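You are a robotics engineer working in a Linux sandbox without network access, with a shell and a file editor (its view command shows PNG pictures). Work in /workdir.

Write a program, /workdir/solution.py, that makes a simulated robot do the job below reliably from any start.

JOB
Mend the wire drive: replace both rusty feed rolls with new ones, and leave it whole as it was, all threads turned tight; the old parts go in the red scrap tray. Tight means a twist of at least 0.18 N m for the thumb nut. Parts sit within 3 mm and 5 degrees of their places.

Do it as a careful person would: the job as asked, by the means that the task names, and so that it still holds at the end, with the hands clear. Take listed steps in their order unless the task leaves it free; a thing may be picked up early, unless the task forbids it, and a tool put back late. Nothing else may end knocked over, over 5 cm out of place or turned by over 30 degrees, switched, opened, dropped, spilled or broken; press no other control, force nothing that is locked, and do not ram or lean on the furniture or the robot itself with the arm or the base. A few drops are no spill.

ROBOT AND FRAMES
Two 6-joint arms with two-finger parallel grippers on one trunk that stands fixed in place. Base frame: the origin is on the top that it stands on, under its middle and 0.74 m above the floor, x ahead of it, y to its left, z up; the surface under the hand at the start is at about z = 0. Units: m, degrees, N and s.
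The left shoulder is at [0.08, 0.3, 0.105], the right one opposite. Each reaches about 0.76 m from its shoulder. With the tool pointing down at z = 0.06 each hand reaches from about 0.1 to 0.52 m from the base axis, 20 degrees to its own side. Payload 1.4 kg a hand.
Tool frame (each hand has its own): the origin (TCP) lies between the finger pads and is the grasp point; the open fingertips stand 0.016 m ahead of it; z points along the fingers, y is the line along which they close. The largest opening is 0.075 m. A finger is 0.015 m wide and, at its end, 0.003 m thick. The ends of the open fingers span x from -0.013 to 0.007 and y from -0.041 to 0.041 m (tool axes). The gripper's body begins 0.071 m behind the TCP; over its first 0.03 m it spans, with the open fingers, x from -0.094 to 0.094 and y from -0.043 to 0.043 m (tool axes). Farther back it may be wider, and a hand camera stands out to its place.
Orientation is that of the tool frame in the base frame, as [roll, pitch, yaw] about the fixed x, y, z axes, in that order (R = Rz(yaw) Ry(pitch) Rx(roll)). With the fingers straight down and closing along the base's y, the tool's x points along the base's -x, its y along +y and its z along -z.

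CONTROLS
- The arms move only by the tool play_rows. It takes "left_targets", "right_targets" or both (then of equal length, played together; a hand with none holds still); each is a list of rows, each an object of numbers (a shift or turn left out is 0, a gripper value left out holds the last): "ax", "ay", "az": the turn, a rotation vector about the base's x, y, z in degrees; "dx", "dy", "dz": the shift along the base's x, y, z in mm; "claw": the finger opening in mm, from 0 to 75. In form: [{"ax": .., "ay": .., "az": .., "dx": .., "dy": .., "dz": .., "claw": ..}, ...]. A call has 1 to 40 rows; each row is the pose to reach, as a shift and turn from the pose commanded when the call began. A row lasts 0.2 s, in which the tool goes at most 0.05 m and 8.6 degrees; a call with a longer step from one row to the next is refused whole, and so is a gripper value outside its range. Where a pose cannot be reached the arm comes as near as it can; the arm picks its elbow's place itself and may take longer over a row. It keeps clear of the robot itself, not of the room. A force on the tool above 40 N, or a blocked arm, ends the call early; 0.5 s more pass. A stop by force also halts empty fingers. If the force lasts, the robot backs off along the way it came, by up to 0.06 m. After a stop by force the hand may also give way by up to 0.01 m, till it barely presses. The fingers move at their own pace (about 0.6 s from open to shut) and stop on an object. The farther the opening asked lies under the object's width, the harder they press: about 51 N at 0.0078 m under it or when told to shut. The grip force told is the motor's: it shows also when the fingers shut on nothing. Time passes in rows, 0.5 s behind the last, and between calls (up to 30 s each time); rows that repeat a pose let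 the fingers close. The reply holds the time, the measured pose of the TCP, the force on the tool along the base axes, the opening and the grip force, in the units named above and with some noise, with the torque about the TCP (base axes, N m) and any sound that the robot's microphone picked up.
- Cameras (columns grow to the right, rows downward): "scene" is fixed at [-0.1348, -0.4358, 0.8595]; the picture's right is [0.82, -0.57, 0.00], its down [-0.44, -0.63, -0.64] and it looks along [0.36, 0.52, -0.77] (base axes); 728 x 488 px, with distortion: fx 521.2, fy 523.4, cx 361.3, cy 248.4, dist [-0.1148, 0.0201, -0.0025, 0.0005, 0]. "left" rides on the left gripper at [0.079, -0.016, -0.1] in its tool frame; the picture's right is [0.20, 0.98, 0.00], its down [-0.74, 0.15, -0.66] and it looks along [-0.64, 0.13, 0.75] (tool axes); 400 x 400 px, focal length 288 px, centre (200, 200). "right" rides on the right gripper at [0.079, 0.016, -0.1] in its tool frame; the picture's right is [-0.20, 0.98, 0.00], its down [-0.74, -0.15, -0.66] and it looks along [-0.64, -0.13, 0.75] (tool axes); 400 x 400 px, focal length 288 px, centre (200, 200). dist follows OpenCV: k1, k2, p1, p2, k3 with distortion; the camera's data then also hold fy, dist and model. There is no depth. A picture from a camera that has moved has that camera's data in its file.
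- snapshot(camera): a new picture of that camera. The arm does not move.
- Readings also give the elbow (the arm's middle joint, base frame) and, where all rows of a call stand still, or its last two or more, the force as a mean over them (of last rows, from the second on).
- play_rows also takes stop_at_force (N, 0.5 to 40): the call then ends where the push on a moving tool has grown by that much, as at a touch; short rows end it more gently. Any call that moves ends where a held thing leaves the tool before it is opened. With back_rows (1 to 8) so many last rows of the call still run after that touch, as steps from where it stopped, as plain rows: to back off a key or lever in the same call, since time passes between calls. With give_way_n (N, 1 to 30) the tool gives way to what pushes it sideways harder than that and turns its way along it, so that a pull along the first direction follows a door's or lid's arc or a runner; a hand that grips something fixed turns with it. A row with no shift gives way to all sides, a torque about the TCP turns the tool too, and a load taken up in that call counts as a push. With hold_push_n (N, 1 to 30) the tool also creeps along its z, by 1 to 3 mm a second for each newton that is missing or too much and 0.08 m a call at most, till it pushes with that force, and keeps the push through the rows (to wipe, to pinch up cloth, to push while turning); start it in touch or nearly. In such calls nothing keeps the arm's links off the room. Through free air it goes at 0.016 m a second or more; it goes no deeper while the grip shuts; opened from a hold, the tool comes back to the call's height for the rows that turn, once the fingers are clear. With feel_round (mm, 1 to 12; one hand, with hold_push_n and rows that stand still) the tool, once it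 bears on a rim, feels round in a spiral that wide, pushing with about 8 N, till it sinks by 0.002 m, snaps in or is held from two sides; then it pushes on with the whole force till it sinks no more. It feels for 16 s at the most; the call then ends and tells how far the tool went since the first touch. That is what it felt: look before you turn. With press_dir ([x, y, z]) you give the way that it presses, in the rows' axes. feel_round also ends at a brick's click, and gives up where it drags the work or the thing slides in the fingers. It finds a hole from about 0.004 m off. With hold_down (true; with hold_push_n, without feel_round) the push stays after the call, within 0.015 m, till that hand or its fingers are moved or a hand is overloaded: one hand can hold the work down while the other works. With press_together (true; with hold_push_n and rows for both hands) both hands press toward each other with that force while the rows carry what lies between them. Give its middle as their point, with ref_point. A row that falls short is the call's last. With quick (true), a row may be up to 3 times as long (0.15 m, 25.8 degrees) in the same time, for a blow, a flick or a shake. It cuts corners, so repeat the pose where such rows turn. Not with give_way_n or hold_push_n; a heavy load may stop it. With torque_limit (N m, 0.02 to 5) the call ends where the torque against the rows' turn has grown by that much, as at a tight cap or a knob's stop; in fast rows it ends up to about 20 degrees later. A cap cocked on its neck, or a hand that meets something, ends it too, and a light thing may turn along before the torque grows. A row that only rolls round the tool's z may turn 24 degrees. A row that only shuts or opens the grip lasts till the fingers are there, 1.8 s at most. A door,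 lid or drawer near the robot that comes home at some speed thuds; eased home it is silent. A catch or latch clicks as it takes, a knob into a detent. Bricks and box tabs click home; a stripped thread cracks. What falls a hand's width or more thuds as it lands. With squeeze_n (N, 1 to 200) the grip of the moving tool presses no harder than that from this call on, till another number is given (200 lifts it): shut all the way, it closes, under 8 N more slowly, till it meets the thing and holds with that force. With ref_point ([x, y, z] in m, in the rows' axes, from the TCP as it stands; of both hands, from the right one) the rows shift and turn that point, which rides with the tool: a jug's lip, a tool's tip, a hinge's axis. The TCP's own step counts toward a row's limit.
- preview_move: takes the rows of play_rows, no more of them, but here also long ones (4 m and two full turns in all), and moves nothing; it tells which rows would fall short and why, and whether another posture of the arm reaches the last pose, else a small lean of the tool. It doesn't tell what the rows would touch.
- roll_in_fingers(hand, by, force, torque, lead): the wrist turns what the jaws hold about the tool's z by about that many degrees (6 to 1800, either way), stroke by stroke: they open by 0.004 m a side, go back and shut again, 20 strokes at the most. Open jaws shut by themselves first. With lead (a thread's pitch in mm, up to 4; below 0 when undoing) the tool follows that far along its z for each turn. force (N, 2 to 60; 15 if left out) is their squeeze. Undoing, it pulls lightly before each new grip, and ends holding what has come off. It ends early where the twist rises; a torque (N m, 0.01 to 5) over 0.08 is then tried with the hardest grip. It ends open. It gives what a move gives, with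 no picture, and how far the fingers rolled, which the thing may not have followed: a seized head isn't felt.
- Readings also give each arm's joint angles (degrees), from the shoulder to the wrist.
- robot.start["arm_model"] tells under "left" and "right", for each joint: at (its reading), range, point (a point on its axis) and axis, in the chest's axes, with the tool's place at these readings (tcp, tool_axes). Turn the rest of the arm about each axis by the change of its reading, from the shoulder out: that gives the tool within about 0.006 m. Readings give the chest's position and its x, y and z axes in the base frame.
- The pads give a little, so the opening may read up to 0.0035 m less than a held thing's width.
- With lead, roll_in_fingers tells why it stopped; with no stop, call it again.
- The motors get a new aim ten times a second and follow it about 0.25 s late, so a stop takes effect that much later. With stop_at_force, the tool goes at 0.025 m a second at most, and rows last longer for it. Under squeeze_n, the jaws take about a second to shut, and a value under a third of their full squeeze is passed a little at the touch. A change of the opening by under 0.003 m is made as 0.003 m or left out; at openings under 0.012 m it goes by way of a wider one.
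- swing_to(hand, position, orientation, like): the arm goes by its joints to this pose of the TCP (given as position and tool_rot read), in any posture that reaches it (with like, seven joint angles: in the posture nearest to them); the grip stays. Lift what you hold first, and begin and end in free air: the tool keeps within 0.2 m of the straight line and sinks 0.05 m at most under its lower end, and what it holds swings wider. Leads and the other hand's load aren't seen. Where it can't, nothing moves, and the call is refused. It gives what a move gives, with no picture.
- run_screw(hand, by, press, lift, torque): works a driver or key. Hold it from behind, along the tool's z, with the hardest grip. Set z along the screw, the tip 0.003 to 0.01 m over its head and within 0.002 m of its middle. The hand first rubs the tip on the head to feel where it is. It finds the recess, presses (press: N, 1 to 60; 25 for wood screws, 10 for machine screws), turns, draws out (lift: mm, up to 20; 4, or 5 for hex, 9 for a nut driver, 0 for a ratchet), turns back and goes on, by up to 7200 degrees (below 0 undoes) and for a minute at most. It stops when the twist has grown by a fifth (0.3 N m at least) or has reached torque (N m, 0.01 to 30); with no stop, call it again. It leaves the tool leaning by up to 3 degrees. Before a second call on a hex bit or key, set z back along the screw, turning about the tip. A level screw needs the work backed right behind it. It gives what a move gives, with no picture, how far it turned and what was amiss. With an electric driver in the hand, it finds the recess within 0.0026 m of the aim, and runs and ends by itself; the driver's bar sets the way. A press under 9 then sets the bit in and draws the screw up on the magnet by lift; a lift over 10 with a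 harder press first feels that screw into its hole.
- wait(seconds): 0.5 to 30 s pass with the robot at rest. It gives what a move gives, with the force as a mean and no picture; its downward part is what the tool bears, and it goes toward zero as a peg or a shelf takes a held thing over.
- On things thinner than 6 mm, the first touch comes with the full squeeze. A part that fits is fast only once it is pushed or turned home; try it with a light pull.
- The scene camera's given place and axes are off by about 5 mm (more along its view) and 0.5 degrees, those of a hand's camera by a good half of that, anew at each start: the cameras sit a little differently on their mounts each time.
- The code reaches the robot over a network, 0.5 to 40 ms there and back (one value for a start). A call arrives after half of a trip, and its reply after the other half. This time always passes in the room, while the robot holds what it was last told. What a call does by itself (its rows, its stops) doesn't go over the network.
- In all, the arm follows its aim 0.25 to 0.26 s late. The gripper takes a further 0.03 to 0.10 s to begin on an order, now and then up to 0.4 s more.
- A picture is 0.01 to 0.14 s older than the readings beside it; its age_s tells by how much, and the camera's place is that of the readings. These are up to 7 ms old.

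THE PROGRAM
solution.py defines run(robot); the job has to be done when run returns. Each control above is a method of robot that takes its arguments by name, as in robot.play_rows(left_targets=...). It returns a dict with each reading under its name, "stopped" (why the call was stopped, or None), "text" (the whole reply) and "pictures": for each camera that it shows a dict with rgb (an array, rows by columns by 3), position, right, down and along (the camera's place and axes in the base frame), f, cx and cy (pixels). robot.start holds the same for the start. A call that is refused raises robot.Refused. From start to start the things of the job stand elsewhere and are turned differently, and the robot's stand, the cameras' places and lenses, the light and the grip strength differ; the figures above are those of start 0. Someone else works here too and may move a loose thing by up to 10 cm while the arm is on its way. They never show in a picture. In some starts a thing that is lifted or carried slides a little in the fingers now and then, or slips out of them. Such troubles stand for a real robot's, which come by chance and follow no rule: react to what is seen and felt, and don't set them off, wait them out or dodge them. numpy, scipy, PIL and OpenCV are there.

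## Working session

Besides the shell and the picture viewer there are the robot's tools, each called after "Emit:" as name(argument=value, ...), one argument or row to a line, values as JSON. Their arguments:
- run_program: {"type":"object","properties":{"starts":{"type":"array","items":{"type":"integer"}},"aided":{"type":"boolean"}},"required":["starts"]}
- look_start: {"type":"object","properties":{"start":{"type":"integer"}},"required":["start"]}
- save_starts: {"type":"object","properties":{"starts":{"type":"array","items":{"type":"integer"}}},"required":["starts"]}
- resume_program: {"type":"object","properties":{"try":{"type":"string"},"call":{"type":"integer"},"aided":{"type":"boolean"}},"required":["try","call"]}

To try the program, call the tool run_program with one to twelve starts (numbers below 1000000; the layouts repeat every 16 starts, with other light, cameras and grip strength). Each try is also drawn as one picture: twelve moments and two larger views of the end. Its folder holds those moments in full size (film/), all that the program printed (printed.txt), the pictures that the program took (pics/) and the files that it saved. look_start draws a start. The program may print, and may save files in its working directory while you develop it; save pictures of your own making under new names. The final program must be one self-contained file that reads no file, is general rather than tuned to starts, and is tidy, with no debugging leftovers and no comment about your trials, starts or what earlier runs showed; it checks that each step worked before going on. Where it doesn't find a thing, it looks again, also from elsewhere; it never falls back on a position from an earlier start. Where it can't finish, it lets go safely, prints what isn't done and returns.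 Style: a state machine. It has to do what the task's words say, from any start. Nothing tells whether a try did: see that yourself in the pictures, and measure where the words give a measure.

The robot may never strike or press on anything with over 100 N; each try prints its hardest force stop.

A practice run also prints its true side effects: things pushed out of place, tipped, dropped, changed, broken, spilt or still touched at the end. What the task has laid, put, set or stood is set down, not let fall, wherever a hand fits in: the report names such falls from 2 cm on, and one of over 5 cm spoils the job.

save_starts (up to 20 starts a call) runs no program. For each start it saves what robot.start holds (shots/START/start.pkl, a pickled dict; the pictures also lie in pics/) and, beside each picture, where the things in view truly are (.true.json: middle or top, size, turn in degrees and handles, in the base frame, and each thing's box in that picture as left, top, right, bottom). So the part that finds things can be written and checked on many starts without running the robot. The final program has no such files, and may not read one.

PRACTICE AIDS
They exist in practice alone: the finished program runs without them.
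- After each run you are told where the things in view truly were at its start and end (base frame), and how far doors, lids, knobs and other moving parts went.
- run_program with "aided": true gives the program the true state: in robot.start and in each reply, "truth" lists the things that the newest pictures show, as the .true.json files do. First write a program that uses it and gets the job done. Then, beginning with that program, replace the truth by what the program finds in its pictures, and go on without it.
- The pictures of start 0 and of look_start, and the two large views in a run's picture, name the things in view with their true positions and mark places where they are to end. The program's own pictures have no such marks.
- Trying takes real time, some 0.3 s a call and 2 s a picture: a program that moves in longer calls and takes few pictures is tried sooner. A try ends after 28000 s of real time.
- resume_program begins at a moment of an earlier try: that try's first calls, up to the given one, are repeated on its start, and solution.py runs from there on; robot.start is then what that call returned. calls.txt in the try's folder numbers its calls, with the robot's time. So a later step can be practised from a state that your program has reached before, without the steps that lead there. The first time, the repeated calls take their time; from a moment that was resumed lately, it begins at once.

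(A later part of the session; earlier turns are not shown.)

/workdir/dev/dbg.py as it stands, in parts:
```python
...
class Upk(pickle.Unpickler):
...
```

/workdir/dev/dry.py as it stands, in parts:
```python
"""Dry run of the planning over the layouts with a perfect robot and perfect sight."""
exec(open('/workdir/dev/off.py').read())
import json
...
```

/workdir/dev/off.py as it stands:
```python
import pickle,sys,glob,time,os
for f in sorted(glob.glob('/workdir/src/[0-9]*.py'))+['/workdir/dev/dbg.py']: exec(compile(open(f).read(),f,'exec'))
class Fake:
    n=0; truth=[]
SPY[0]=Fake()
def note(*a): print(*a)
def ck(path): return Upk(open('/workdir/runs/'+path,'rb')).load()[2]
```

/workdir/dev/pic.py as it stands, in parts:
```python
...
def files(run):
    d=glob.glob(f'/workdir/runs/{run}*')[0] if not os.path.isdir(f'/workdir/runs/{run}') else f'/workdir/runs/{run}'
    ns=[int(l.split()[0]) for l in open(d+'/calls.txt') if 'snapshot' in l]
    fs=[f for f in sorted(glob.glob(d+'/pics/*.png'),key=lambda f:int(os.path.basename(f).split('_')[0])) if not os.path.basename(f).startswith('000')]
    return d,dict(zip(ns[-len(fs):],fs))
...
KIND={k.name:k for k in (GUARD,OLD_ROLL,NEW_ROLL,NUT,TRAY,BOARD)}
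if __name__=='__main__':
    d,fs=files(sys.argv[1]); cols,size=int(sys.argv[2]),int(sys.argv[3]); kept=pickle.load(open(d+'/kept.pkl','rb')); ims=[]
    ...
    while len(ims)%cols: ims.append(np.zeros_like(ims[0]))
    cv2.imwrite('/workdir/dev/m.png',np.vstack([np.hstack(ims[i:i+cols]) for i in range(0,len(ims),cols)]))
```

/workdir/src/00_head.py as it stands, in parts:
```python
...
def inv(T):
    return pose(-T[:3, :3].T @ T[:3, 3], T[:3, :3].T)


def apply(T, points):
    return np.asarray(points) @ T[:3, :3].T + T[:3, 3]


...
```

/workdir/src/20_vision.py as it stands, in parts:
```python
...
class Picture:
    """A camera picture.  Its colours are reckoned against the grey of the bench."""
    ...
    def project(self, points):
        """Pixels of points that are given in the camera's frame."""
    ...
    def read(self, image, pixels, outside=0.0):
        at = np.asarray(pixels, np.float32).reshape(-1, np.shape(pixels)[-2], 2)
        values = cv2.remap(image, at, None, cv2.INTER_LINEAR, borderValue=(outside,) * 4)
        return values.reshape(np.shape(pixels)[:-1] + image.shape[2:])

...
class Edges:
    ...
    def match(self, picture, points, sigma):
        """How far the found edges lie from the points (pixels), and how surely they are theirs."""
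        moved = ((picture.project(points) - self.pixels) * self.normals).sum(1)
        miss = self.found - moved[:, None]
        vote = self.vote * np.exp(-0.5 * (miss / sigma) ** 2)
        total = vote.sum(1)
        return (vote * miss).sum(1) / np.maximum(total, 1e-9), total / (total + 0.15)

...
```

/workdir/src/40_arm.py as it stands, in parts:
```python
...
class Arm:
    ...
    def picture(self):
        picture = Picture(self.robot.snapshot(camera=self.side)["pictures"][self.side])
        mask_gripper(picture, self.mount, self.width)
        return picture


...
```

Emit:
run_program(
  starts=[0,1,2,3,4,7,8,9,10,11,12,14],
  aided=true,
)

```text
start 0: the program ran to its end; ended at 130 s after 50 calls; force stops 0; side effects: none; picture: runs/026_start0/film.png
truly, at the start (base frame, m): new feed roll middle [0.147, -0.223, 0.006], turned -41.0 degrees; new feed roll middle [0.163, -0.049, 0.006], turned 6.0 degrees; roll guard middle [0.238, 0.0, 0.111], turned -90.0 degrees; scrap top [0.32, 0.3, 0.004], turned -90.0 degrees; red scrap tray middle [0.32, 0.3, 0.015], turned -90.0 degrees; peg board middle [0.25, -0.27, 0.01], turned -90.0 degrees; leaflet middle [0.625, 0.11, 0.133], turned -100.0 degrees
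truly, at the end (base frame, m): new feed roll middle [0.147, -0.223, 0.006], turned -41.0 degrees; new feed roll middle [0.163, -0.049, 0.006], turned 6.0 degrees; roll guard middle [0.232, 0.003, 0.129], turned -93.0 degrees; peg board middle [0.25, -0.27, 0.01], turned -90.0 degrees; red scrap tray middle [0.32, 0.3, 0.015], turned -90.0 degrees; leaflet middle [0.625, 0.11, 0.133], turned -100.0 degrees

start 1: the program ran to its end; ended at 299 s after 100 calls; force stops 0; side effects: none; picture: runs/026_start1/film.png
truly, at the start (base frame, m): new feed roll middle [0.433, -0.29, 0.006], turned 124.0 degrees; new feed roll middle [0.286, -0.463, 0.006], turned -33.0 degrees; roll guard middle [0.288, -0.05, 0.111], turned -90.0 degrees; scrap top [0.37, 0.25, 0.004], turned -90.0 degrees; red scrap tray middle [0.37, 0.25, 0.015], turned -90.0 degrees; peg board middle [0.3, -0.32, 0.01], turned -90.0 degrees; leaflet middle [0.67, -0.036, 0.133], turned -96.0 degrees
truly, at the end (base frame, m): new feed roll middle [0.433, -0.29, 0.006], turned 124.0 degrees; new feed roll middle [0.286, -0.463, 0.006], turned -33.0 degrees; roll guard middle [0.288, -0.05, 0.112], turned -90.0 degrees; scrap top [0.37, 0.25, 0.004], turned -90.0 degrees; peg board middle [0.3, -0.32, 0.01], turned -90.0 degrees; red scrap tray middle [0.37, 0.25, 0.015], turned -90.0 degrees; leaflet middle [0.67, -0.036, 0.133], turned -96.0 degrees
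Traceback (most recent call last):
  File "solution.py", line 2071, in run
    (globals().get('experiment') or Job.run)(job)
    ~~~~~~~~~~~~~~~~~~~~~~~~~~~~~~~~~~~~~~~~^^^^^
  File "solution.py", line 2112, in experiment
    use=hands.seating(GUARD,0); arm=hands.take(job.guard,use)
                                    ~~~~~~~~~~^^^^^^^^^^^^^^^
  File "solution.py", line 1485, in take
    self.lift(arm, thing, height, inv(self.cell.pose_of(thing)) @ arm.pose)
    ~~~~~~~~~^^^^^^^^^^^^^^^^^^^^^^^^^^^^^^^^^^^^^^^^^^^^^^^^^^^^^^^^^^^^^^
  File "solution.py", line 1469, in lift
    arm.shift(height * UP, 0.004)
    ~~~~~~~~~^^^^^^^^^^^^^^^^^^^^
  File "solution.py", line 884, in shift
    self.line(shifted(self.goal, shift), step, **options)
    ~~~~~~~~~^^^^^^^^^^^^^^^^^^^^^^^^^^^^^^^^^^^^^^^^^^^^
  File "solution.py", line 881, in line
    self.follow(between(self.goal, goal, step), **options)
    ~~~~~~~~~~~^^^^^^^^^^^^^^^^^^^^^^^^^^^^^^^^^^^^^^^^^^^
  File "solution.py", line 878, in follow
    self.play(postures, **options)
    ~~~~~~~~~^^^^^^^^^^^^^^^^^^^^^
  File "solution.py", line 860, in play
    raise Trouble(self.reply["stopped"])
<run_path>.Trouble: stopped in row 7 (right hand): the held thing left the tool; the commanded pose is now the measured one

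start 2: the program ran to its end; ended at 119 s after 45 calls; force stops 0; side effects: none; picture: runs/026_start2/film.png
truly, at the start (base frame, m): new feed roll middle [0.278, -0.081, 0.013], turned -5.0 degrees; new feed roll middle [0.101, 0.072, 0.006], turned 56.0 degrees; roll guard middle [0.188, 0.05, 0.111], turned -90.0 degrees; scrap top [0.27, 0.35, 0.004], turned -90.0 degrees; red scrap tray middle [0.27, 0.35, 0.015], turned -90.0 degrees; peg board middle [0.278, -0.174, 0.01], turned -67.0 degrees; leaflet middle [0.554, 0.157, 0.133], turned -88.0 degrees
truly, at the end (base frame, m): new feed roll middle [0.278, -0.081, 0.013], turned -5.0 degrees; new feed roll middle [0.101, 0.072, 0.006], turned 56.0 degrees; roll guard middle [0.188, 0.05, 0.112], turned -90.0 degrees; scrap top [0.27, 0.35, 0.004], turned -90.0 degrees; peg board middle [0.278, -0.174, 0.01], turned -67.0 degrees; red scrap tray middle [0.27, 0.35, 0.015], turned -90.0 degrees; leaflet middle [0.554, 0.157, 0.133], turned -88.0 degrees
Traceback (most recent call last):
  File "solution.py", line 2071, in run
    (globals().get('experiment') or Job.run)(job)
    ~~~~~~~~~~~~~~~~~~~~~~~~~~~~~~~~~~~~~~~~^^^^^
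  File "solution.py", line 2112, in experiment
    use=hands.seating(GUARD,0); arm=hands.take(job.guard,use)
                                    ~~~~~~~~~~^^^^^^^^^^^^^^^
  File "solution.py", line 1485, in take
    self.lift(arm, thing, height, inv(self.cell.pose_of(thing)) @ arm.pose)
    ~~~~~~~~~^^^^^^^^^^^^^^^^^^^^^^^^^^^^^^^^^^^^^^^^^^^^^^^^^^^^^^^^^^^^^^
  File "solution.py", line 1469, in lift
    arm.shift(height * UP, 0.004)
    ~~~~~~~~~^^^^^^^^^^^^^^^^^^^^
  File "solution.py", line 884, in shift
    self.line(shifted(self.goal, shift), step, **options)
    ~~~~~~~~~^^^^^^^^^^^^^^^^^^^^^^^^^^^^^^^^^^^^^^^^^^^^
  File "solution.py", line 881, in line
    self.follow(between(self.goal, goal, step), **options)
    ~~~~~~~~~~~^^^^^^^^^^^^^^^^^^^^^^^^^^^^^^^^^^^^^^^^^^^
  File "solution.py", line 878, in follow
    self.play(postures, **options)
    ~~~~~~~~~^^^^^^^^^^^^^^^^^^^^^
  File "solution.py", line 860, in play
    raise Trouble(self.reply["stopped"])
<run_path>.Trouble: stopped in row 10 (left hand): the held thing left the tool; the commanded pose is now the measured one

start 3: the program ran to its end; ended at 582 s after 315 calls; force stops 0; side effects: wd worn1 was dropped, not set down; wd worn0 was dropped, not set down; picture: runs/026_start3/film.png
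truly, at the start (base frame, m): new feed roll middle [0.427, -0.239, 0.006], turned 134.0 degrees; new feed roll middle [0.227, -0.132, 0.006], turned -162.0 degrees; roll guard middle [0.288, 0.0, 0.111], turned -90.0 degrees; rusty feed roll middle [0.304, 0.033, 0.096], turned -90.0 degrees; rusty feed roll middle [0.304, -0.033, 0.096], turned -90.0 degrees; scrap top [0.37, 0.3, 0.004], turned -90.0 degrees; red scrap tray middle [0.37, 0.3, 0.015], turned -90.0 degrees; peg board middle [0.3, -0.27, 0.01], turned -90.0 degrees; leaflet middle [0.628, 0.013, 0.133], turned -105.0 degrees
truly, at the end (base frame, m): new feed roll middle [0.427, -0.239, 0.006], turned 134.0 degrees; new feed roll middle [0.227, -0.132, 0.006], turned -162.0 degrees; thumb nut middle [0.39, 0.112, 0.009], turned -83.0 degrees; thumb nut middle [0.36, -0.145, 0.009], turned 5.0 degrees; roll guard middle [0.278, 0.53, 0.033], turned -4.0 degrees; rusty feed roll middle [0.343, 0.136, 0.006], turned -90.0 degrees; rusty feed roll middle [0.232, -0.018, 0.006], turned 55.0 degrees; peg board middle [0.3, -0.27, 0.01], turned -90.0 degrees; red scrap tray middle [0.37, 0.3, 0.015], turned -90.0 degrees; leaflet middle [0.628, 0.013, 0.133], turned -105.0 degrees

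start 4: the program ran to its end; ended at 270 s after 145 calls; force stops 0; side effects: none; picture: runs/026_start4/film.png
truly, at the start (base frame, m): new feed roll middle [0.213, -0.101, 0.006], turned 35.0 degrees; new feed roll middle [0.172, -0.007, 0.006], turned 85.0 degrees; roll guard middle [0.238, 0.05, 0.111], turned -90.0 degrees; rusty feed roll middle [0.254, 0.017, 0.096], turned -90.0 degrees; scrap top [0.32, 0.35, 0.004], turned -90.0 degrees; red scrap tray middle [0.32, 0.35, 0.015], turned -90.0 degrees; peg board middle [0.25, -0.22, 0.01], turned -90.0 degrees; leaflet middle [0.55, -0.02, 0.133], turned -99.0 degrees
truly, at the end (base frame, m): new feed roll middle [0.213, -0.101, 0.006], turned 35.0 degrees; new feed roll middle [0.172, -0.007, 0.006], turned 85.0 degrees; thumb nut middle [0.254, 0.083, 0.116], turned -101.0 degrees; thumb nut middle [0.254, 0.017, 0.111], turned -90.0 degrees; roll guard middle [0.245, 0.543, 0.033], turned -1.0 degrees; rusty feed roll middle [0.254, 0.083, 0.096], turned -90.0 degrees; rusty feed roll middle [0.254, 0.017, 0.096], turned -90.0 degrees; scrap top [0.32, 0.35, 0.004], turned -90.0 degrees; peg board middle [0.25, -0.22, 0.01], turned -90.0 degrees; leaflet middle [0.55, -0.02, 0.133], turned -99.0 degrees; red scrap tray middle [0.32, 0.35, 0.015], turned -90.0 degrees
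Traceback (most recent call last):
  File "solution.py", line 2071, in run
    (globals().get('experiment') or Job.run)(job)
    ~~~~~~~~~~~~~~~~~~~~~~~~~~~~~~~~~~~~~~~~^^^^^
  File "solution.py", line 2119, in experiment
    t=drop(hands.unscrew(job.seated(NUT)[seat]),rng.random()<0.6)
           ~~~~~~~~~~~~~^^^^^^^^^^^^^^^^^^^^^^^
  File "solution.py", line 1735, in unscrew
    self.reach_for(nut, arm, grasp(NUT, self.on_seat(arm, nut.seat, low), 0))
    ~~~~~~~~~~~~~~^^^^^^^^^^^^^^^^^^^^^^^^^^^^^^^^^^^^^^^^^^^^^^^^^^^^^^^^^^^
  File "solution.py", line 1435, in reach_for
    raise Trouble("the %s can't be made out" % kind.name)
<run_path>.Trouble: the thumb nut can't be made out

start 7: the program ran to its end; ended at 478 s after 289 calls; force stops 0; side effects: none; picture: runs/026_start7/film.png
truly, at the start (base frame, m): new feed roll middle [0.236, -0.023, 0.006], turned 72.0 degrees; new feed roll middle [0.114, -0.113, 0.006], turned 166.0 degrees; roll guard middle [0.288, 0.1, 0.111], turned -90.0 degrees; scrap top [0.37, 0.4, 0.004], turned -90.0 degrees; red scrap tray middle [0.37, 0.4, 0.015], turned -90.0 degrees; peg board middle [0.3, -0.17, 0.01], turned -90.0 degrees; leaflet middle [0.622, 0.18, 0.133], turned -76.0 degrees
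truly, at the end (base frame, m): new feed roll middle [0.233, -0.021, 0.006], turned 70.0 degrees; thumb nut middle [0.304, 0.067, 0.116], turned -99.0 degrees; roll guard middle [0.181, 0.488, 0.033], turned -103.0 degrees; rusty feed roll middle [0.3, 0.136, 0.103], turned -93.0 degrees; rusty feed roll middle [0.304, 0.067, 0.096], turned -90.0 degrees; scrap top [0.37, 0.4, 0.004], turned -90.0 degrees; peg board middle [0.3, -0.17, 0.01], turned -90.0 degrees; red scrap tray middle [0.37, 0.4, 0.015], turned -90.0 degrees; leaflet middle [0.622, 0.18, 0.133], turned -76.0 degrees

start 8: the program ran to its end; ended at 640 s after 345 calls; force stops 0; side effects: none; picture: runs/026_start8/film.png
truly, at the start (base frame, m): new feed roll middle [0.297, -0.144, 0.006], turned -52.0 degrees; new feed roll middle [0.086, -0.119, 0.006], turned 172.0 degrees; roll guard middle [0.188, 0.0, 0.111], turned -90.0 degrees; scrap top [0.27, 0.3, 0.004], turned -90.0 degrees; red scrap tray middle [0.27, 0.3, 0.015], turned -90.0 degrees; peg board middle [0.2, -0.27, 0.01], turned -90.0 degrees; leaflet middle [0.552, 0.015, 0.133], turned -94.0 degrees
truly, at the end (base frame, m): new feed roll middle [0.298, -0.144, 0.006], turned -52.0 degrees; new feed roll middle [0.087, -0.118, 0.006], turned 172.0 degrees; thumb nut middle [0.163, 0.045, 0.092], turned -147.0 degrees; thumb nut middle [0.271, -0.152, 0.016], turned -55.0 degrees; roll guard middle [0.306, -0.484, 0.033], turned -165.0 degrees; rusty feed roll middle [0.204, 0.033, 0.096], turned -89.0 degrees; rusty feed roll middle [0.202, -0.032, 0.103], turned -91.0 degrees; scrap top [0.27, 0.3, 0.004], turned -90.0 degrees; peg board middle [0.2, -0.27, 0.01], turned -90.0 degrees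; red scrap tray middle [0.27, 0.3, 0.015], turned -90.0 degrees

start 9: the program ran to its end; ended at 723 s after 433 calls; force stops 0; side effects: wd worn1 was dropped, not set down; picture: runs/026_start9/film.png
truly, at the start (base frame, m): new feed roll middle [0.363, -0.272, 0.006], turned 119.0 degrees; new feed roll middle [0.242, -0.208, 0.018], turned 42.0 degrees; roll guard middle [0.288, -0.05, 0.111], turned -90.0 degrees; scrap top [0.37, 0.25, 0.004], turned -90.0 degrees; red scrap tray middle [0.37, 0.25, 0.015], turned -90.0 degrees; peg board middle [0.189, -0.23, 0.01], turned -124.0 degrees; leaflet middle [0.642, -0.156, 0.133], turned -87.0 degrees
truly, at the end (base frame, m): new feed roll middle [0.36, -0.271, 0.006], turned 118.0 degrees; new feed roll middle [0.242, -0.208, 0.018], turned 42.0 degrees; thumb nut middle [0.345, 0.017, 0.087], turned 44.0 degrees; roll guard middle [0.257, -0.488, 0.033], turned -169.0 degrees; rusty feed roll middle [0.261, -0.108, 0.098], turned -90.0 degrees; rusty feed roll middle [0.281, -0.239, 0.006], turned -90.0 degrees; scrap top [0.37, 0.25, 0.004], turned -90.0 degrees; peg board middle [0.189, -0.23, 0.01], turned -124.0 degrees; leaflet middle [0.642, -0.156, 0.133], turned -87.0 degrees; red scrap tray middle [0.37, 0.25, 0.015], turned -90.0 degrees

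start 10: the program ran to its end; ended at 521 s after 295 calls; force stops 0; side effects: wd worn1 was dropped, not set down; picture: runs/026_start10/film.png
truly, at the start (base frame, m): new feed roll middle [0.183, -0.173, 0.006], turned -104.0 degrees; new feed roll middle [0.427, -0.313, 0.006], turned 27.0 degrees; roll guard middle [0.288, -0.1, 0.111], turned -90.0 degrees; scrap top [0.37, 0.2, 0.004], turned -90.0 degrees; red scrap tray middle [0.37, 0.2, 0.015], turned -90.0 degrees; peg board middle [0.3, -0.37, 0.01], turned -90.0 degrees; leaflet middle [0.617, -0.047, 0.133], turned -93.0 degrees
truly, at the end (base frame, m): new feed roll middle [0.183, -0.173, 0.006], turned -104.0 degrees; new feed roll middle [0.427, -0.313, 0.006], turned 27.0 degrees; thumb nut middle [-0.049, 0.22, 0.014], turned 119.0 degrees; thumb nut middle [0.295, -0.229, 0.021], turned -94.0 degrees; roll guard middle [0.439, -0.387, 0.025], turned 157.0 degrees; rusty feed roll middle [0.299, -0.07, 0.103], turned -87.0 degrees; rusty feed roll middle [0.295, -0.229, 0.006], turned -87.0 degrees; scrap top [0.37, 0.2, 0.004], turned -90.0 degrees; peg board middle [0.3, -0.37, 0.01], turned -90.0 degrees; leaflet middle [0.617, -0.047, 0.133], turned -93.0 degrees; red scrap tray middle [0.37, 0.2, 0.015], turned -90.0 degrees

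start 11: the program ran to its end; ended at 684 s after 338 calls; force stops 0; side effects: wd worn1 was dropped, not set down; picture: runs/026_start11/film.png
truly, at the start (base frame, m): roll guard middle [0.188, 0.1, 0.111], turned -90.0 degrees; scrap top [0.27, 0.4, 0.004], turned -90.0 degrees; red scrap tray middle [0.27, 0.4, 0.015], turned -90.0 degrees; peg board middle [0.2, -0.17, 0.01], turned -90.0 degrees; leaflet middle [0.54, 0.025, 0.133], turned -82.0 degrees
truly, at the end (base frame, m): new feed roll middle [0.113, -0.107, 0.006], turned 6.0 degrees; thumb nut middle [0.106, 0.222, 0.014], turned -78.0 degrees; thumb nut middle [-0.126, 0.137, 0.014], turned 19.0 degrees; roll guard middle [0.265, 0.563, 0.033], turned -1.0 degrees; rusty feed roll middle [0.161, 0.139, 0.084], turned -148.0 degrees; scrap top [0.27, 0.4, 0.004], turned -90.0 degrees; peg board middle [0.2, -0.17, 0.01], turned -90.0 degrees; red scrap tray middle [0.27, 0.4, 0.015], turned -90.0 degrees; leaflet middle [0.54, 0.025, 0.133], turned -82.0 degrees

start 12: the program ran to its end; ended at 540 s after 294 calls; force stops 0; side effects: wd nut1 on the floor; wd worn1 was dropped, not set down; picture: runs/026_start12/film.png
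truly, at the start (base frame, m): new feed roll middle [0.221, -0.29, 0.006], turned 75.0 degrees; new feed roll middle [0.285, -0.234, 0.006], turned 87.0 degrees; roll guard middle [0.288, -0.1, 0.111], turned -90.0 degrees; rusty feed roll middle [0.304, -0.067, 0.096], turned -90.0 degrees; rusty feed roll middle [0.304, -0.133, 0.096], turned -90.0 degrees; scrap top [0.37, 0.2, 0.004], turned -90.0 degrees; red scrap tray middle [0.37, 0.2, 0.015], turned -90.0 degrees; peg board middle [0.3, -0.37, 0.01], turned -90.0 degrees; leaflet middle [0.656, -0.046, 0.133], turned -91.0 degrees
truly, at the end (base frame, m): new feed roll middle [0.221, -0.29, 0.006], turned 75.0 degrees; new feed roll middle [0.285, -0.234, 0.006], turned 87.0 degrees; thumb nut middle [0.304, -0.067, 0.116], turned -97.0 degrees; roll guard middle [0.116, -0.013, 0.025], turned -90.0 degrees; rusty feed roll middle [0.304, -0.067, 0.096], turned -90.0 degrees; rusty feed roll middle [0.207, -0.071, 0.006], turned -88.0 degrees; scrap top [0.37, 0.2, 0.004], turned -90.0 degrees; peg board middle [0.3, -0.37, 0.01], turned -90.0 degrees; red scrap tray middle [0.37, 0.2, 0.015], turned -90.0 degrees; leaflet middle [0.656, -0.046, 0.133], turned -91.0 degrees

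start 14: the program ran to its end; ended at 173 s after 68 calls; force stops 0; side effects: none; picture: runs/026_start14/film.png
truly, at the start (base frame, m): new feed roll middle [0.185, -0.064, 0.006], turned -102.0 degrees; roll guard middle [0.288, 0.0, 0.111], turned -90.0 degrees; scrap top [0.37, 0.3, 0.004], turned -90.0 degrees; red scrap tray middle [0.37, 0.3, 0.015], turned -90.0 degrees; peg board middle [0.3, -0.27, 0.01], turned -90.0 degrees; leaflet middle [0.622, -0.102, 0.133], turned -83.0 degrees
truly, at the end (base frame, m): new feed roll middle [0.185, -0.064, 0.006], turned -102.0 degrees; new feed roll middle [0.335, -0.149, 0.006], turned 142.0 degrees; thumb nut middle [0.304, 0.033, 0.111], turned -90.0 degrees; thumb nut middle [0.304, -0.033, 0.111], turned -90.0 degrees; roll guard middle [0.162, 0.016, 0.029], turned -108.0 degrees; rusty feed roll middle [0.304, -0.033, 0.096], turned -90.0 degrees; scrap top [0.37, 0.3, 0.004], turned -90.0 degrees; peg board middle [0.3, -0.27, 0.01], turned -90.0 degrees; red scrap tray middle [0.37, 0.3, 0.015], turned -90.0 degrees
```

```bash
cd /workdir; for d in runs/026_*; do echo "== ${d##*_}"; grep -h "DROP\|TROUBLE" $d/notes.txt | sed 's/  */ /g' | cut -c1-150; done; tail -3 runs/026_start1/moves.txt runs/026_start2/moves.txt | cut -c1-170; grep -h heard runs/026_start[12]/notes.txt
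```

```text
== start0
#42 DROP guard [237.2 6.7 136.5] [([0.232, 0.003, 0.129], 6, -93.0)]
== start1
== start10
#44 DROP guard [ 340.2 -249.5 154.4] [([0.439, -0.387, 0.025], 58, 157.0)]
#133 DROP thumb nut [316.8 -66.1 142.6] [([0.304, -0.067, 0.116], 0, -95.0)]
#230 DROP thumb nut [ 317.6 -131.2 153.1] [([0.304, -0.067, 0.116], 0, -95.0), ([0.304, -0.133, 0.116], 0, -97.0)]
#254 DROP rusty roll [316.2 -68.3 130.2] [([0.299, -0.07, 0.103], 33, -87.0)]
#281 DROP rusty roll [ 308.1 -229.1 157.9] [([0.299, -0.07, 0.103], 33, -87.0), ([0.295, -0.229, 0.006], 0, -87.0)]
#291 TROUBLE the new roll can't be made out
== start11
#165 DROP thumb nut [203.2 134.8 149.9] [([0.116, 0.225, 0.014], 90, -60.0)]
#256 DROP thumb nut [170.3 102.9 187.7] [([0.116, 0.225, 0.014], 90, -60.0), ([-0.126, 0.137, 0.014], 90, 19.0)]
#281 DROP rusty roll [203.6 133.2 133.3] [([0.161, 0.139, 0.084], 0, -148.0)]
#306 DROP rusty roll [151.4 215.7 151.5] [([0.161, 0.139, 0.084], 0, -148.0), ([0.133, 0.232, 0.006], 0, -91.0)]
#331 DROP new roll [ 116.3 -104.7 37.1] [([0.113, -0.107, 0.006], 0, 6.0)]
== start12
#44 DROP guard [155.9 -32.1 155.9] [([0.116, -0.013, 0.025], 58, -90.0)]
#137 DROP thumb nut [314.1 -68.7 149.3] [([0.304, -0.067, 0.116], 0, -97.0)]
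#224 DROP thumb nut [ 249.7 -189.3 181.9] [([0.304, -0.067, 0.116], 0, -97.0), ([-0.388, 0.476, -0.726], 90, -28.0)]
#252 DROP rusty roll [313.2 -69. 131.5] [([0.304, -0.067, 0.096], 0, -90.0)]
#280 DROP rusty roll [217. -70.3 153.9] [([0.304, -0.067, 0.096], 0, -90.0), ([0.207, -0.071, 0.006], 0, -88.0)]
#290 TROUBLE the new roll is not where it was
== start14
#62 DROP guard [146.9 28.2 160. ] [([0.162, 0.016, 0.029], 44, -108.0)]
== start2
== start3
#152 DROP thumb nut [336.4 122.2 186.3] [([0.39, 0.112, 0.009], 0, -83.0)]
#246 DROP thumb nut [ 344.8 -160. 174. ] [([0.39, 0.112, 0.009], 0, -83.0), ([0.36, -0.145, 0.009], 180, 5.0)]
#274 DROP rusty roll [338.8 146.6 168.2] [([0.343, 0.136, 0.006], 0, -90.0)]
#301 DROP rusty roll [267.4 -43. 164.5] [([0.343, 0.136, 0.006], 0, -90.0), ([0.232, -0.018, 0.006], 180, 55.0)]
#311 TROUBLE the new roll can't be made out
== start4
#137 DROP thumb nut [255.4 80.2 142. ] [([0.254, 0.083, 0.116], 0, -101.0)]
== start7
#133 DROP thumb nut [276.4 147.5 177.6] [([0.273, 0.17, 0.092], 90, 139.0)]
#226 DROP thumb nut [307.6 62.4 151.8] [([0.273, 0.17, 0.092], 90, 139.0), ([0.304, 0.067, 0.116], 0, -99.0)]
#249 DROP rusty roll [305.8 128.3 132.8] [([0.3, 0.136, 0.103], 32, -93.0)]
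#257 TROUBLE the rusty roll can't be made out
#280 DROP new roll [236.3 -26.8 22.7] [([0.233, -0.021, 0.006], 0, 70.0)]
== start8
#166 DROP thumb nut [165.6 26.8 175.7] [([0.163, 0.045, 0.092], 90, -147.0)]
#262 DROP thumb nut [ 235.5 -163.3 179.4] [([0.163, 0.045, 0.092], 90, -147.0), ([0.271, -0.152, 0.016], 137, -55.0)]
#286 DROP rusty roll [203.9 29.2 129.7] [([0.204, 0.033, 0.096], 0, -89.0)]
#312 DROP rusty roll [204.4 -33.9 139.7] [([0.204, 0.033, 0.096], 0, -89.0), ([0.202, -0.032, 0.103], 17, -91.0)]
#337 DROP new roll [ 83.6 -122.9 24.7] [([0.087, -0.118, 0.006], 0, 172.0)]
== start9
#250 DROP thumb nut [309.6 -5.4 137.8] [([0.345, 0.017, 0.087], 180, 44.0)]
#353 DROP thumb nut [ 340.3 -158.5 182.8] [([0.345, 0.017, 0.087], 180, 44.0), ([0.371, -0.144, 0.009], 0, -86.0)]
#382 DROP rusty roll [285. -97.3 159.1] [([0.261, -0.108, 0.098], 90, -90.0)]
#405 DROP rusty roll [ 287. -228.3 154.2] [([0.261, -0.108, 0.098], 90, -90.0), ([0.281, -0.239, 0.006], 0, -90.0)]
#427 DROP new roll [ 365.6 -261.6 24.9] [([0.36, -0.271, 0.006], 0, 118.0)]
#100 TXT ['heard: pop', 'stopped in row 7 (right hand): the held thing left the tool; the commanded pose is now the measured one']
#45 TXT ['heard: pop', 'stopped in row 10 (left hand): the held thing left the tool; the commanded pose is now the measured one']tail: option used in invalid context -- 3
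```

```bash
cd /workdir; for d in runs/02[3456]_*; do n=$(grep -m1 "heard: pop" $d/notes.txt | cut -d' ' -f1 | tr -d '#'); [ -z "$n" ] && continue; echo "${d##*/} $(grep -m1 "^#$((n+1)) grip" $d/notes.txt | cut -d' ' -f3-) | $(grep "^#$n " $d/moves.txt | sed 's/.* w //' | cut -c1-32) $(grep -m1 "^#$n TXT" $d/notes.txt | cut -c9-50)"; done | sed 's/  */ /g'; sed -n 1,3p runs/026_start1/calls.txt | cut -c1-300; tail -n 3 runs/026_start1/calls.txt | cut -c1-400
```

```text
023_start16 0.83 262 [-0.2 0.3 -0.2 0.5 -0.2 0.1] | 49.3 F [-0.4, 2.6, -2.8] M [-0.0 ['heard: pop']
023_start17 0.83 265 [ 0.1 -0.3 0.5 -0.8 -0.6 0.2] | 49.4 F [-0.9, -1.4, -3.1] M [0.0 ['heard: pop']
023_start18 0.83 262 [ 0.6 0.1 -0.3 1.1 -0.2 0.1] | 49.3 F [-0.6, 2.7, -3.7] M [-0.0 ['heard: pop']
023_start21 0.83 279 [-0.1 -0. -0.2 -0.5 -0.5 -0.1] | 49.2 F [-1.3, -1.0, -3.1] M [0.0 ['heard: pop']
023_start23 0.81 286 [-0.2 0.1 0.1 0.5 -0.8 -0. ] | 49.2 F [-2.8, 4.4, -6.3] M [-0.0 ['heard: pop']
023_start27 0.80 257 [ 0.2 0.1 0.2 0.2 -0.2 -0.1] | 49.4 F [-1.0, 1.2, -1.8] M [-0.0 ['heard: pop']
024_start32 0.81 251 [ 0.3 -0.1 -0.1 0.5 -0. 0.1] | 49.2 F [-0.2, 3.6, -3.3] M [-0.0 ['heard: pop']
024_start33 0.83 269 [ 0.1 -0.5 -0.1 -0.4 -0.1 -0. ] | 49.4 F [-0.7, -2.2, -3.4] M [0.0 ['heard: pop']
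024_start34 0.83 265 [ 1. -1.1 0.5 -0.4 -0.2 0.1] | 49.3 F [-0.5, -1.4, -3.6] M [0.0 ['heard: pop']
024_start35 0.83 265 [ 1.7 -0. -0.4 0.7 -0.7 0.2] | 49.2 F [-0.9, 3.5, -3.7] M [-0.0 ['heard: pop']
024_start36 0.81 261 [ 0.2 0.2 0.2 1. -0.7 -0.1] | 49.3 F [-1.8, 1.9, -3.5] M [-0.0 ['heard: pop']
024_start38 0.79 243 [-0.3 -0.7 0.2 -0.7 -0.9 -0.1] | 49.4 F [-0.8, -2.1, -2.3] M [0.0 ['heard: pop']
024_start40 0.81 265 [ 0.6 0. 0.2 -0.2 -0.2 0. ] | 49.3 F [-2.1, -4.8, -6.4] M [0.0 ['heard: pop']
024_start41 0.78 250 [-0. -0.8 -0.1 -0.6 0. -0.1] | 49.3 F [-0.8, -1.5, -3.1] M [0.0 ['heard: pop']
024_start42 0.81 252 [-0.6 -0.4 0.5 -0.2 -0.4 0.1] | 49.3 F [-1.3, -0.8, -3.6] M [0.0 ['heard: pop']
024_start44 0.82 265 [-0.4 0.3 0.2 -0.6 -0.9 0. ] | 49.5 F [-0.5, -2.3, -3.9] M [0.1 ['heard: pop']
024_start45 0.82 273 [ 0.2 -0.3 -0.2 -0.2 -0.1 -0. ] | 49.3 F [-2.4, -1.3, -7.3] M [0.1 ['heard: pop']
024_start46 0.81 259 [-0.2 0.2 0.1 0.8 -0.9 -0.2] | 49.3 F [-3.8, 5.7, -5.6] M [-0.0 ['heard: pop']
025_start32 0.82 255 [ 0.3 -0. -0.1 0.7 -0.1 0.2] | 49.2 F [-3.7, 7.3, -7.2] M [-0.0 ['heard: pop']
025_start33 0.83 269 [ 0.3 -0.1 -0.4 -0.6 -0.3 -0.1] | 49.4 F [-2.5, -2.6, -3.7] M [0.0 ['heard: pop']
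025_start34 0.82 263 [ 0.4 -0.1 -0.2 -0.6 -0.4 0.1] | 49.3 F [2.4, 5.9, 0.3] M [0.04, ['heard: pop']
025_start35 0.83 269 [ 0.4 0.5 -0.4 0.4 -0.4 -0. ] | 49.2 F [0.1, -0.6, -0.5] M [-0.0 ['heard: pop']
025_start37 0.82 270 [ 0.1 -0.6 -0.1 -0.5 -0.7 -0.1] | 49.3 F [-1.3, -0.7, -2.9] M [0.0 ['heard: pop']
025_start39 0.82 260 [-0.4 1. -0.1 0.1 -0. -0.2] | 49.2 F [-1.6, 1.3, -2.9] M [-0.0 ['heard: pop']
025_start42 | 0.0 F [0.9, 0.4, 0.8] M [0.0, -0 ['heard: pop, thud', 'stopped in row 13 (r
025_start43 0.81 266 [-0.6 0.3 0.4 -0.1 -0.3 -0.3] | 49.3 F [-0.2, 2.5, -3.4] M [-0.0 ['heard: pop']
025_start46 0.82 270 [ 1. 0. -0. 0.7 -1. -0. ] | 49.3 F [-3.2, 7.4, -7.2] M [-0.1 ['heard: pop']
025_start47 0.82 255 [ 0.3 0.2 -0. 0.1 0.1 -0.1] | 49.3 F [-5.0, 7.3, -7.3] M [-0.1 ['heard: pop']
025_start48 0.83 255 [ 0.2 0.1 0.1 1.1 -0.4 0. ] | 49.2 F [-0.4, 1.7, -1.7] M [-0.0 ['heard: pop']
025_start49 0.83 267 [ 0.1 -0.5 -0.2 -0.3 -0.1 -0. ] | 49.4 F [-1.1, -3.4, -5.7] M [0.0 ['heard: pop']
026_start0 0.83 255 [-0.3 0.4 0.2 1.1 -0.6 -0.2] | 49.3 F [-1.4, 3.0, -3.7] M [-0.0 ['heard: pop']
026_start1 | 0.0 F [-1.5, 0.4, 0.7] M [-0.08, ['heard: pop', 'stopped in row 7 (right h
026_start10 0.81 328 [ 2.2 0.1 6.1 -0.4 -3. 0.2] | 49.3 F [-0.9, -1.7, -3.0] M [0.0 ['heard: pop']
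026_start11 0.80 256 [ 0.5 -0.1 0. 0.3 -0.2 -0.1] | 49.4 F [0.9, -2.3, 0.6] M [0.05, ['heard: pop']
026_start12 0.82 261 [-0.6 -0.2 0.2 -0.3 -0.5 -0. ] | 49.5 F [-2.0, -1.8, -4.0] M [0.0 ['heard: pop']
026_start14 0.82 257 [ 0.4 0. -0.5 0.5 -0.5 0. ] | 49.3 F [-1.8, 3.2, -3.3] M [0.0, ['heard: pop']
026_start2 | 0.0 F [0.1, -0.4, -0.7] M [0.02, ['heard: pop', 'stopped in row 10 (left ha
026_start3 0.84 283 [ 0.8 0. -0.1 1. -1.3 -0.1] | 49.2 F [-0.4, 2.5, -2.0] M [-0.0 ['heard: pop']
026_start4 0.82 265 [-0.2 0.5 0.2 0.6 -0.4 -0.1] | 49.3 F [0.1, 1.9, -3.2] M [-0.05 ['heard: pop']
026_start7 0.84 259 [-0.4 0.4 0.3 0.6 -0.5 0. ] | 49.3 F [-0.7, 2.3, -3.4] M [-0.0 ['heard: pop']
026_start8 0.81 256 [ 0.1 -0.1 -0.1 -0.4 -0.2 0.1] | 49.3 F [-0.6, -2.2, -2.5] M [0.0 ['heard: pop']
026_start9 0.79 254 [ 0.4 -0.7 -0.4 -0.8 -0.5 -0.2] | 49.3 F [-1.4, -2.1, -2.8] M [0.0 ['heard: pop']
1 4.3 s play_rows
2 5.7 s play_rows
3 10.0 s play_rows
98 295.3 s play_rows
99 296.2 s play_rows
100 299.0 s play_rows
```

```bash
cd /workdir; cat > dev/shots.py <<'E'
"""shots.py NNN kindname -> montage of crops round the dropped things"""
import sys
A=sys.argv[1:]; sys.argv=sys.argv[:1]
exec(open('/workdir/dev/off.py').read())
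import json,ast
def files(d):
    ns=[int(l.split()[0]) for l in open(d+'/calls.txt') if 'snapshot' in l]
    fs=[f for f in sorted(glob.glob(d+'/pics/*.png'),key=lambda f:int(os.path.basename(f).split('_')[0])) if not os.path.basename(f).startswith('000')]
    return dict(zip(ns[-len(fs):],fs))
def load(f):
    j=json.load(open(f[:-4]+'.json')); j['rgb']=cv2.imread(f)[...,::-1]; return Picture(j)
def samples(batch):
    for d in sorted(glob.glob(f'/workdir/runs/{batch}_*')):
        fs=files(d); seen=set()
        for l in open(d+'/notes.txt'):
            if ' SHOT ' in l:
                n=int(l.split()[0][1:]); m=re.match(r'#\d+ SHOT (.*) (left|right) (\[.*)',l); ts=ast.literal_eval(m[3])
                if ts and os.path.exists(f'{d}/ck_{n-1}.pkl'): yield d,n,m[1],m[2],ts,fs[n]
if __name__=='__main__' and A:
    ims=[]; S=int(A[2]); half=float(A[3])
    for d,n,name,side,ts,f in samples(A[0]):
        if name!=A[1]: continue
        job=Upk(open(f'{d}/ck_{n-1}.pkl','rb')).load()[2]; arm=job.cell.arms[side=='right']; pic=load(f)
        px=[(pic.project(apply(inv(arm.camera),t[0])),apply(inv(arm.camera),t[0])[2],t) for t in ts]
        p,z,t=min(px,key=lambda q:np.linalg.norm(q[0]-[200,120]))
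        if np.linalg.norm(p-[200,120])>60 or (len(A)>4 and not eval(A[4])): continue
        r=half*1e-3*288/z; M=np.array([[S/2/r,0,S/2-p[0]*S/2/r],[0,S/2/r,S/2-p[1]*S/2/r]])
        im=cv2.warpAffine(cv2.imread(f),M,(S,S),flags=cv2.INTER_CUBIC); im=(255*(im/255.)**0.6).astype(np.uint8)
        cv2.putText(im,'%s:%d t%d'%(d.split('start')[1],n,t[1]),(2,12),0,0.42,(0,160,0),1); ims.append(im)
    cols=1400//S
    while len(ims)%cols: ims.append(np.zeros_like(ims[0]))
    cv2.imwrite('/workdir/dev/m.png',np.vstack([np.hstack(ims[i:i+cols]) for i in range(0,len(ims),cols)])); print(len(ims))
E
python3 dev/shots.py 026 "thumb nut" 200 30
```

```text
49
```

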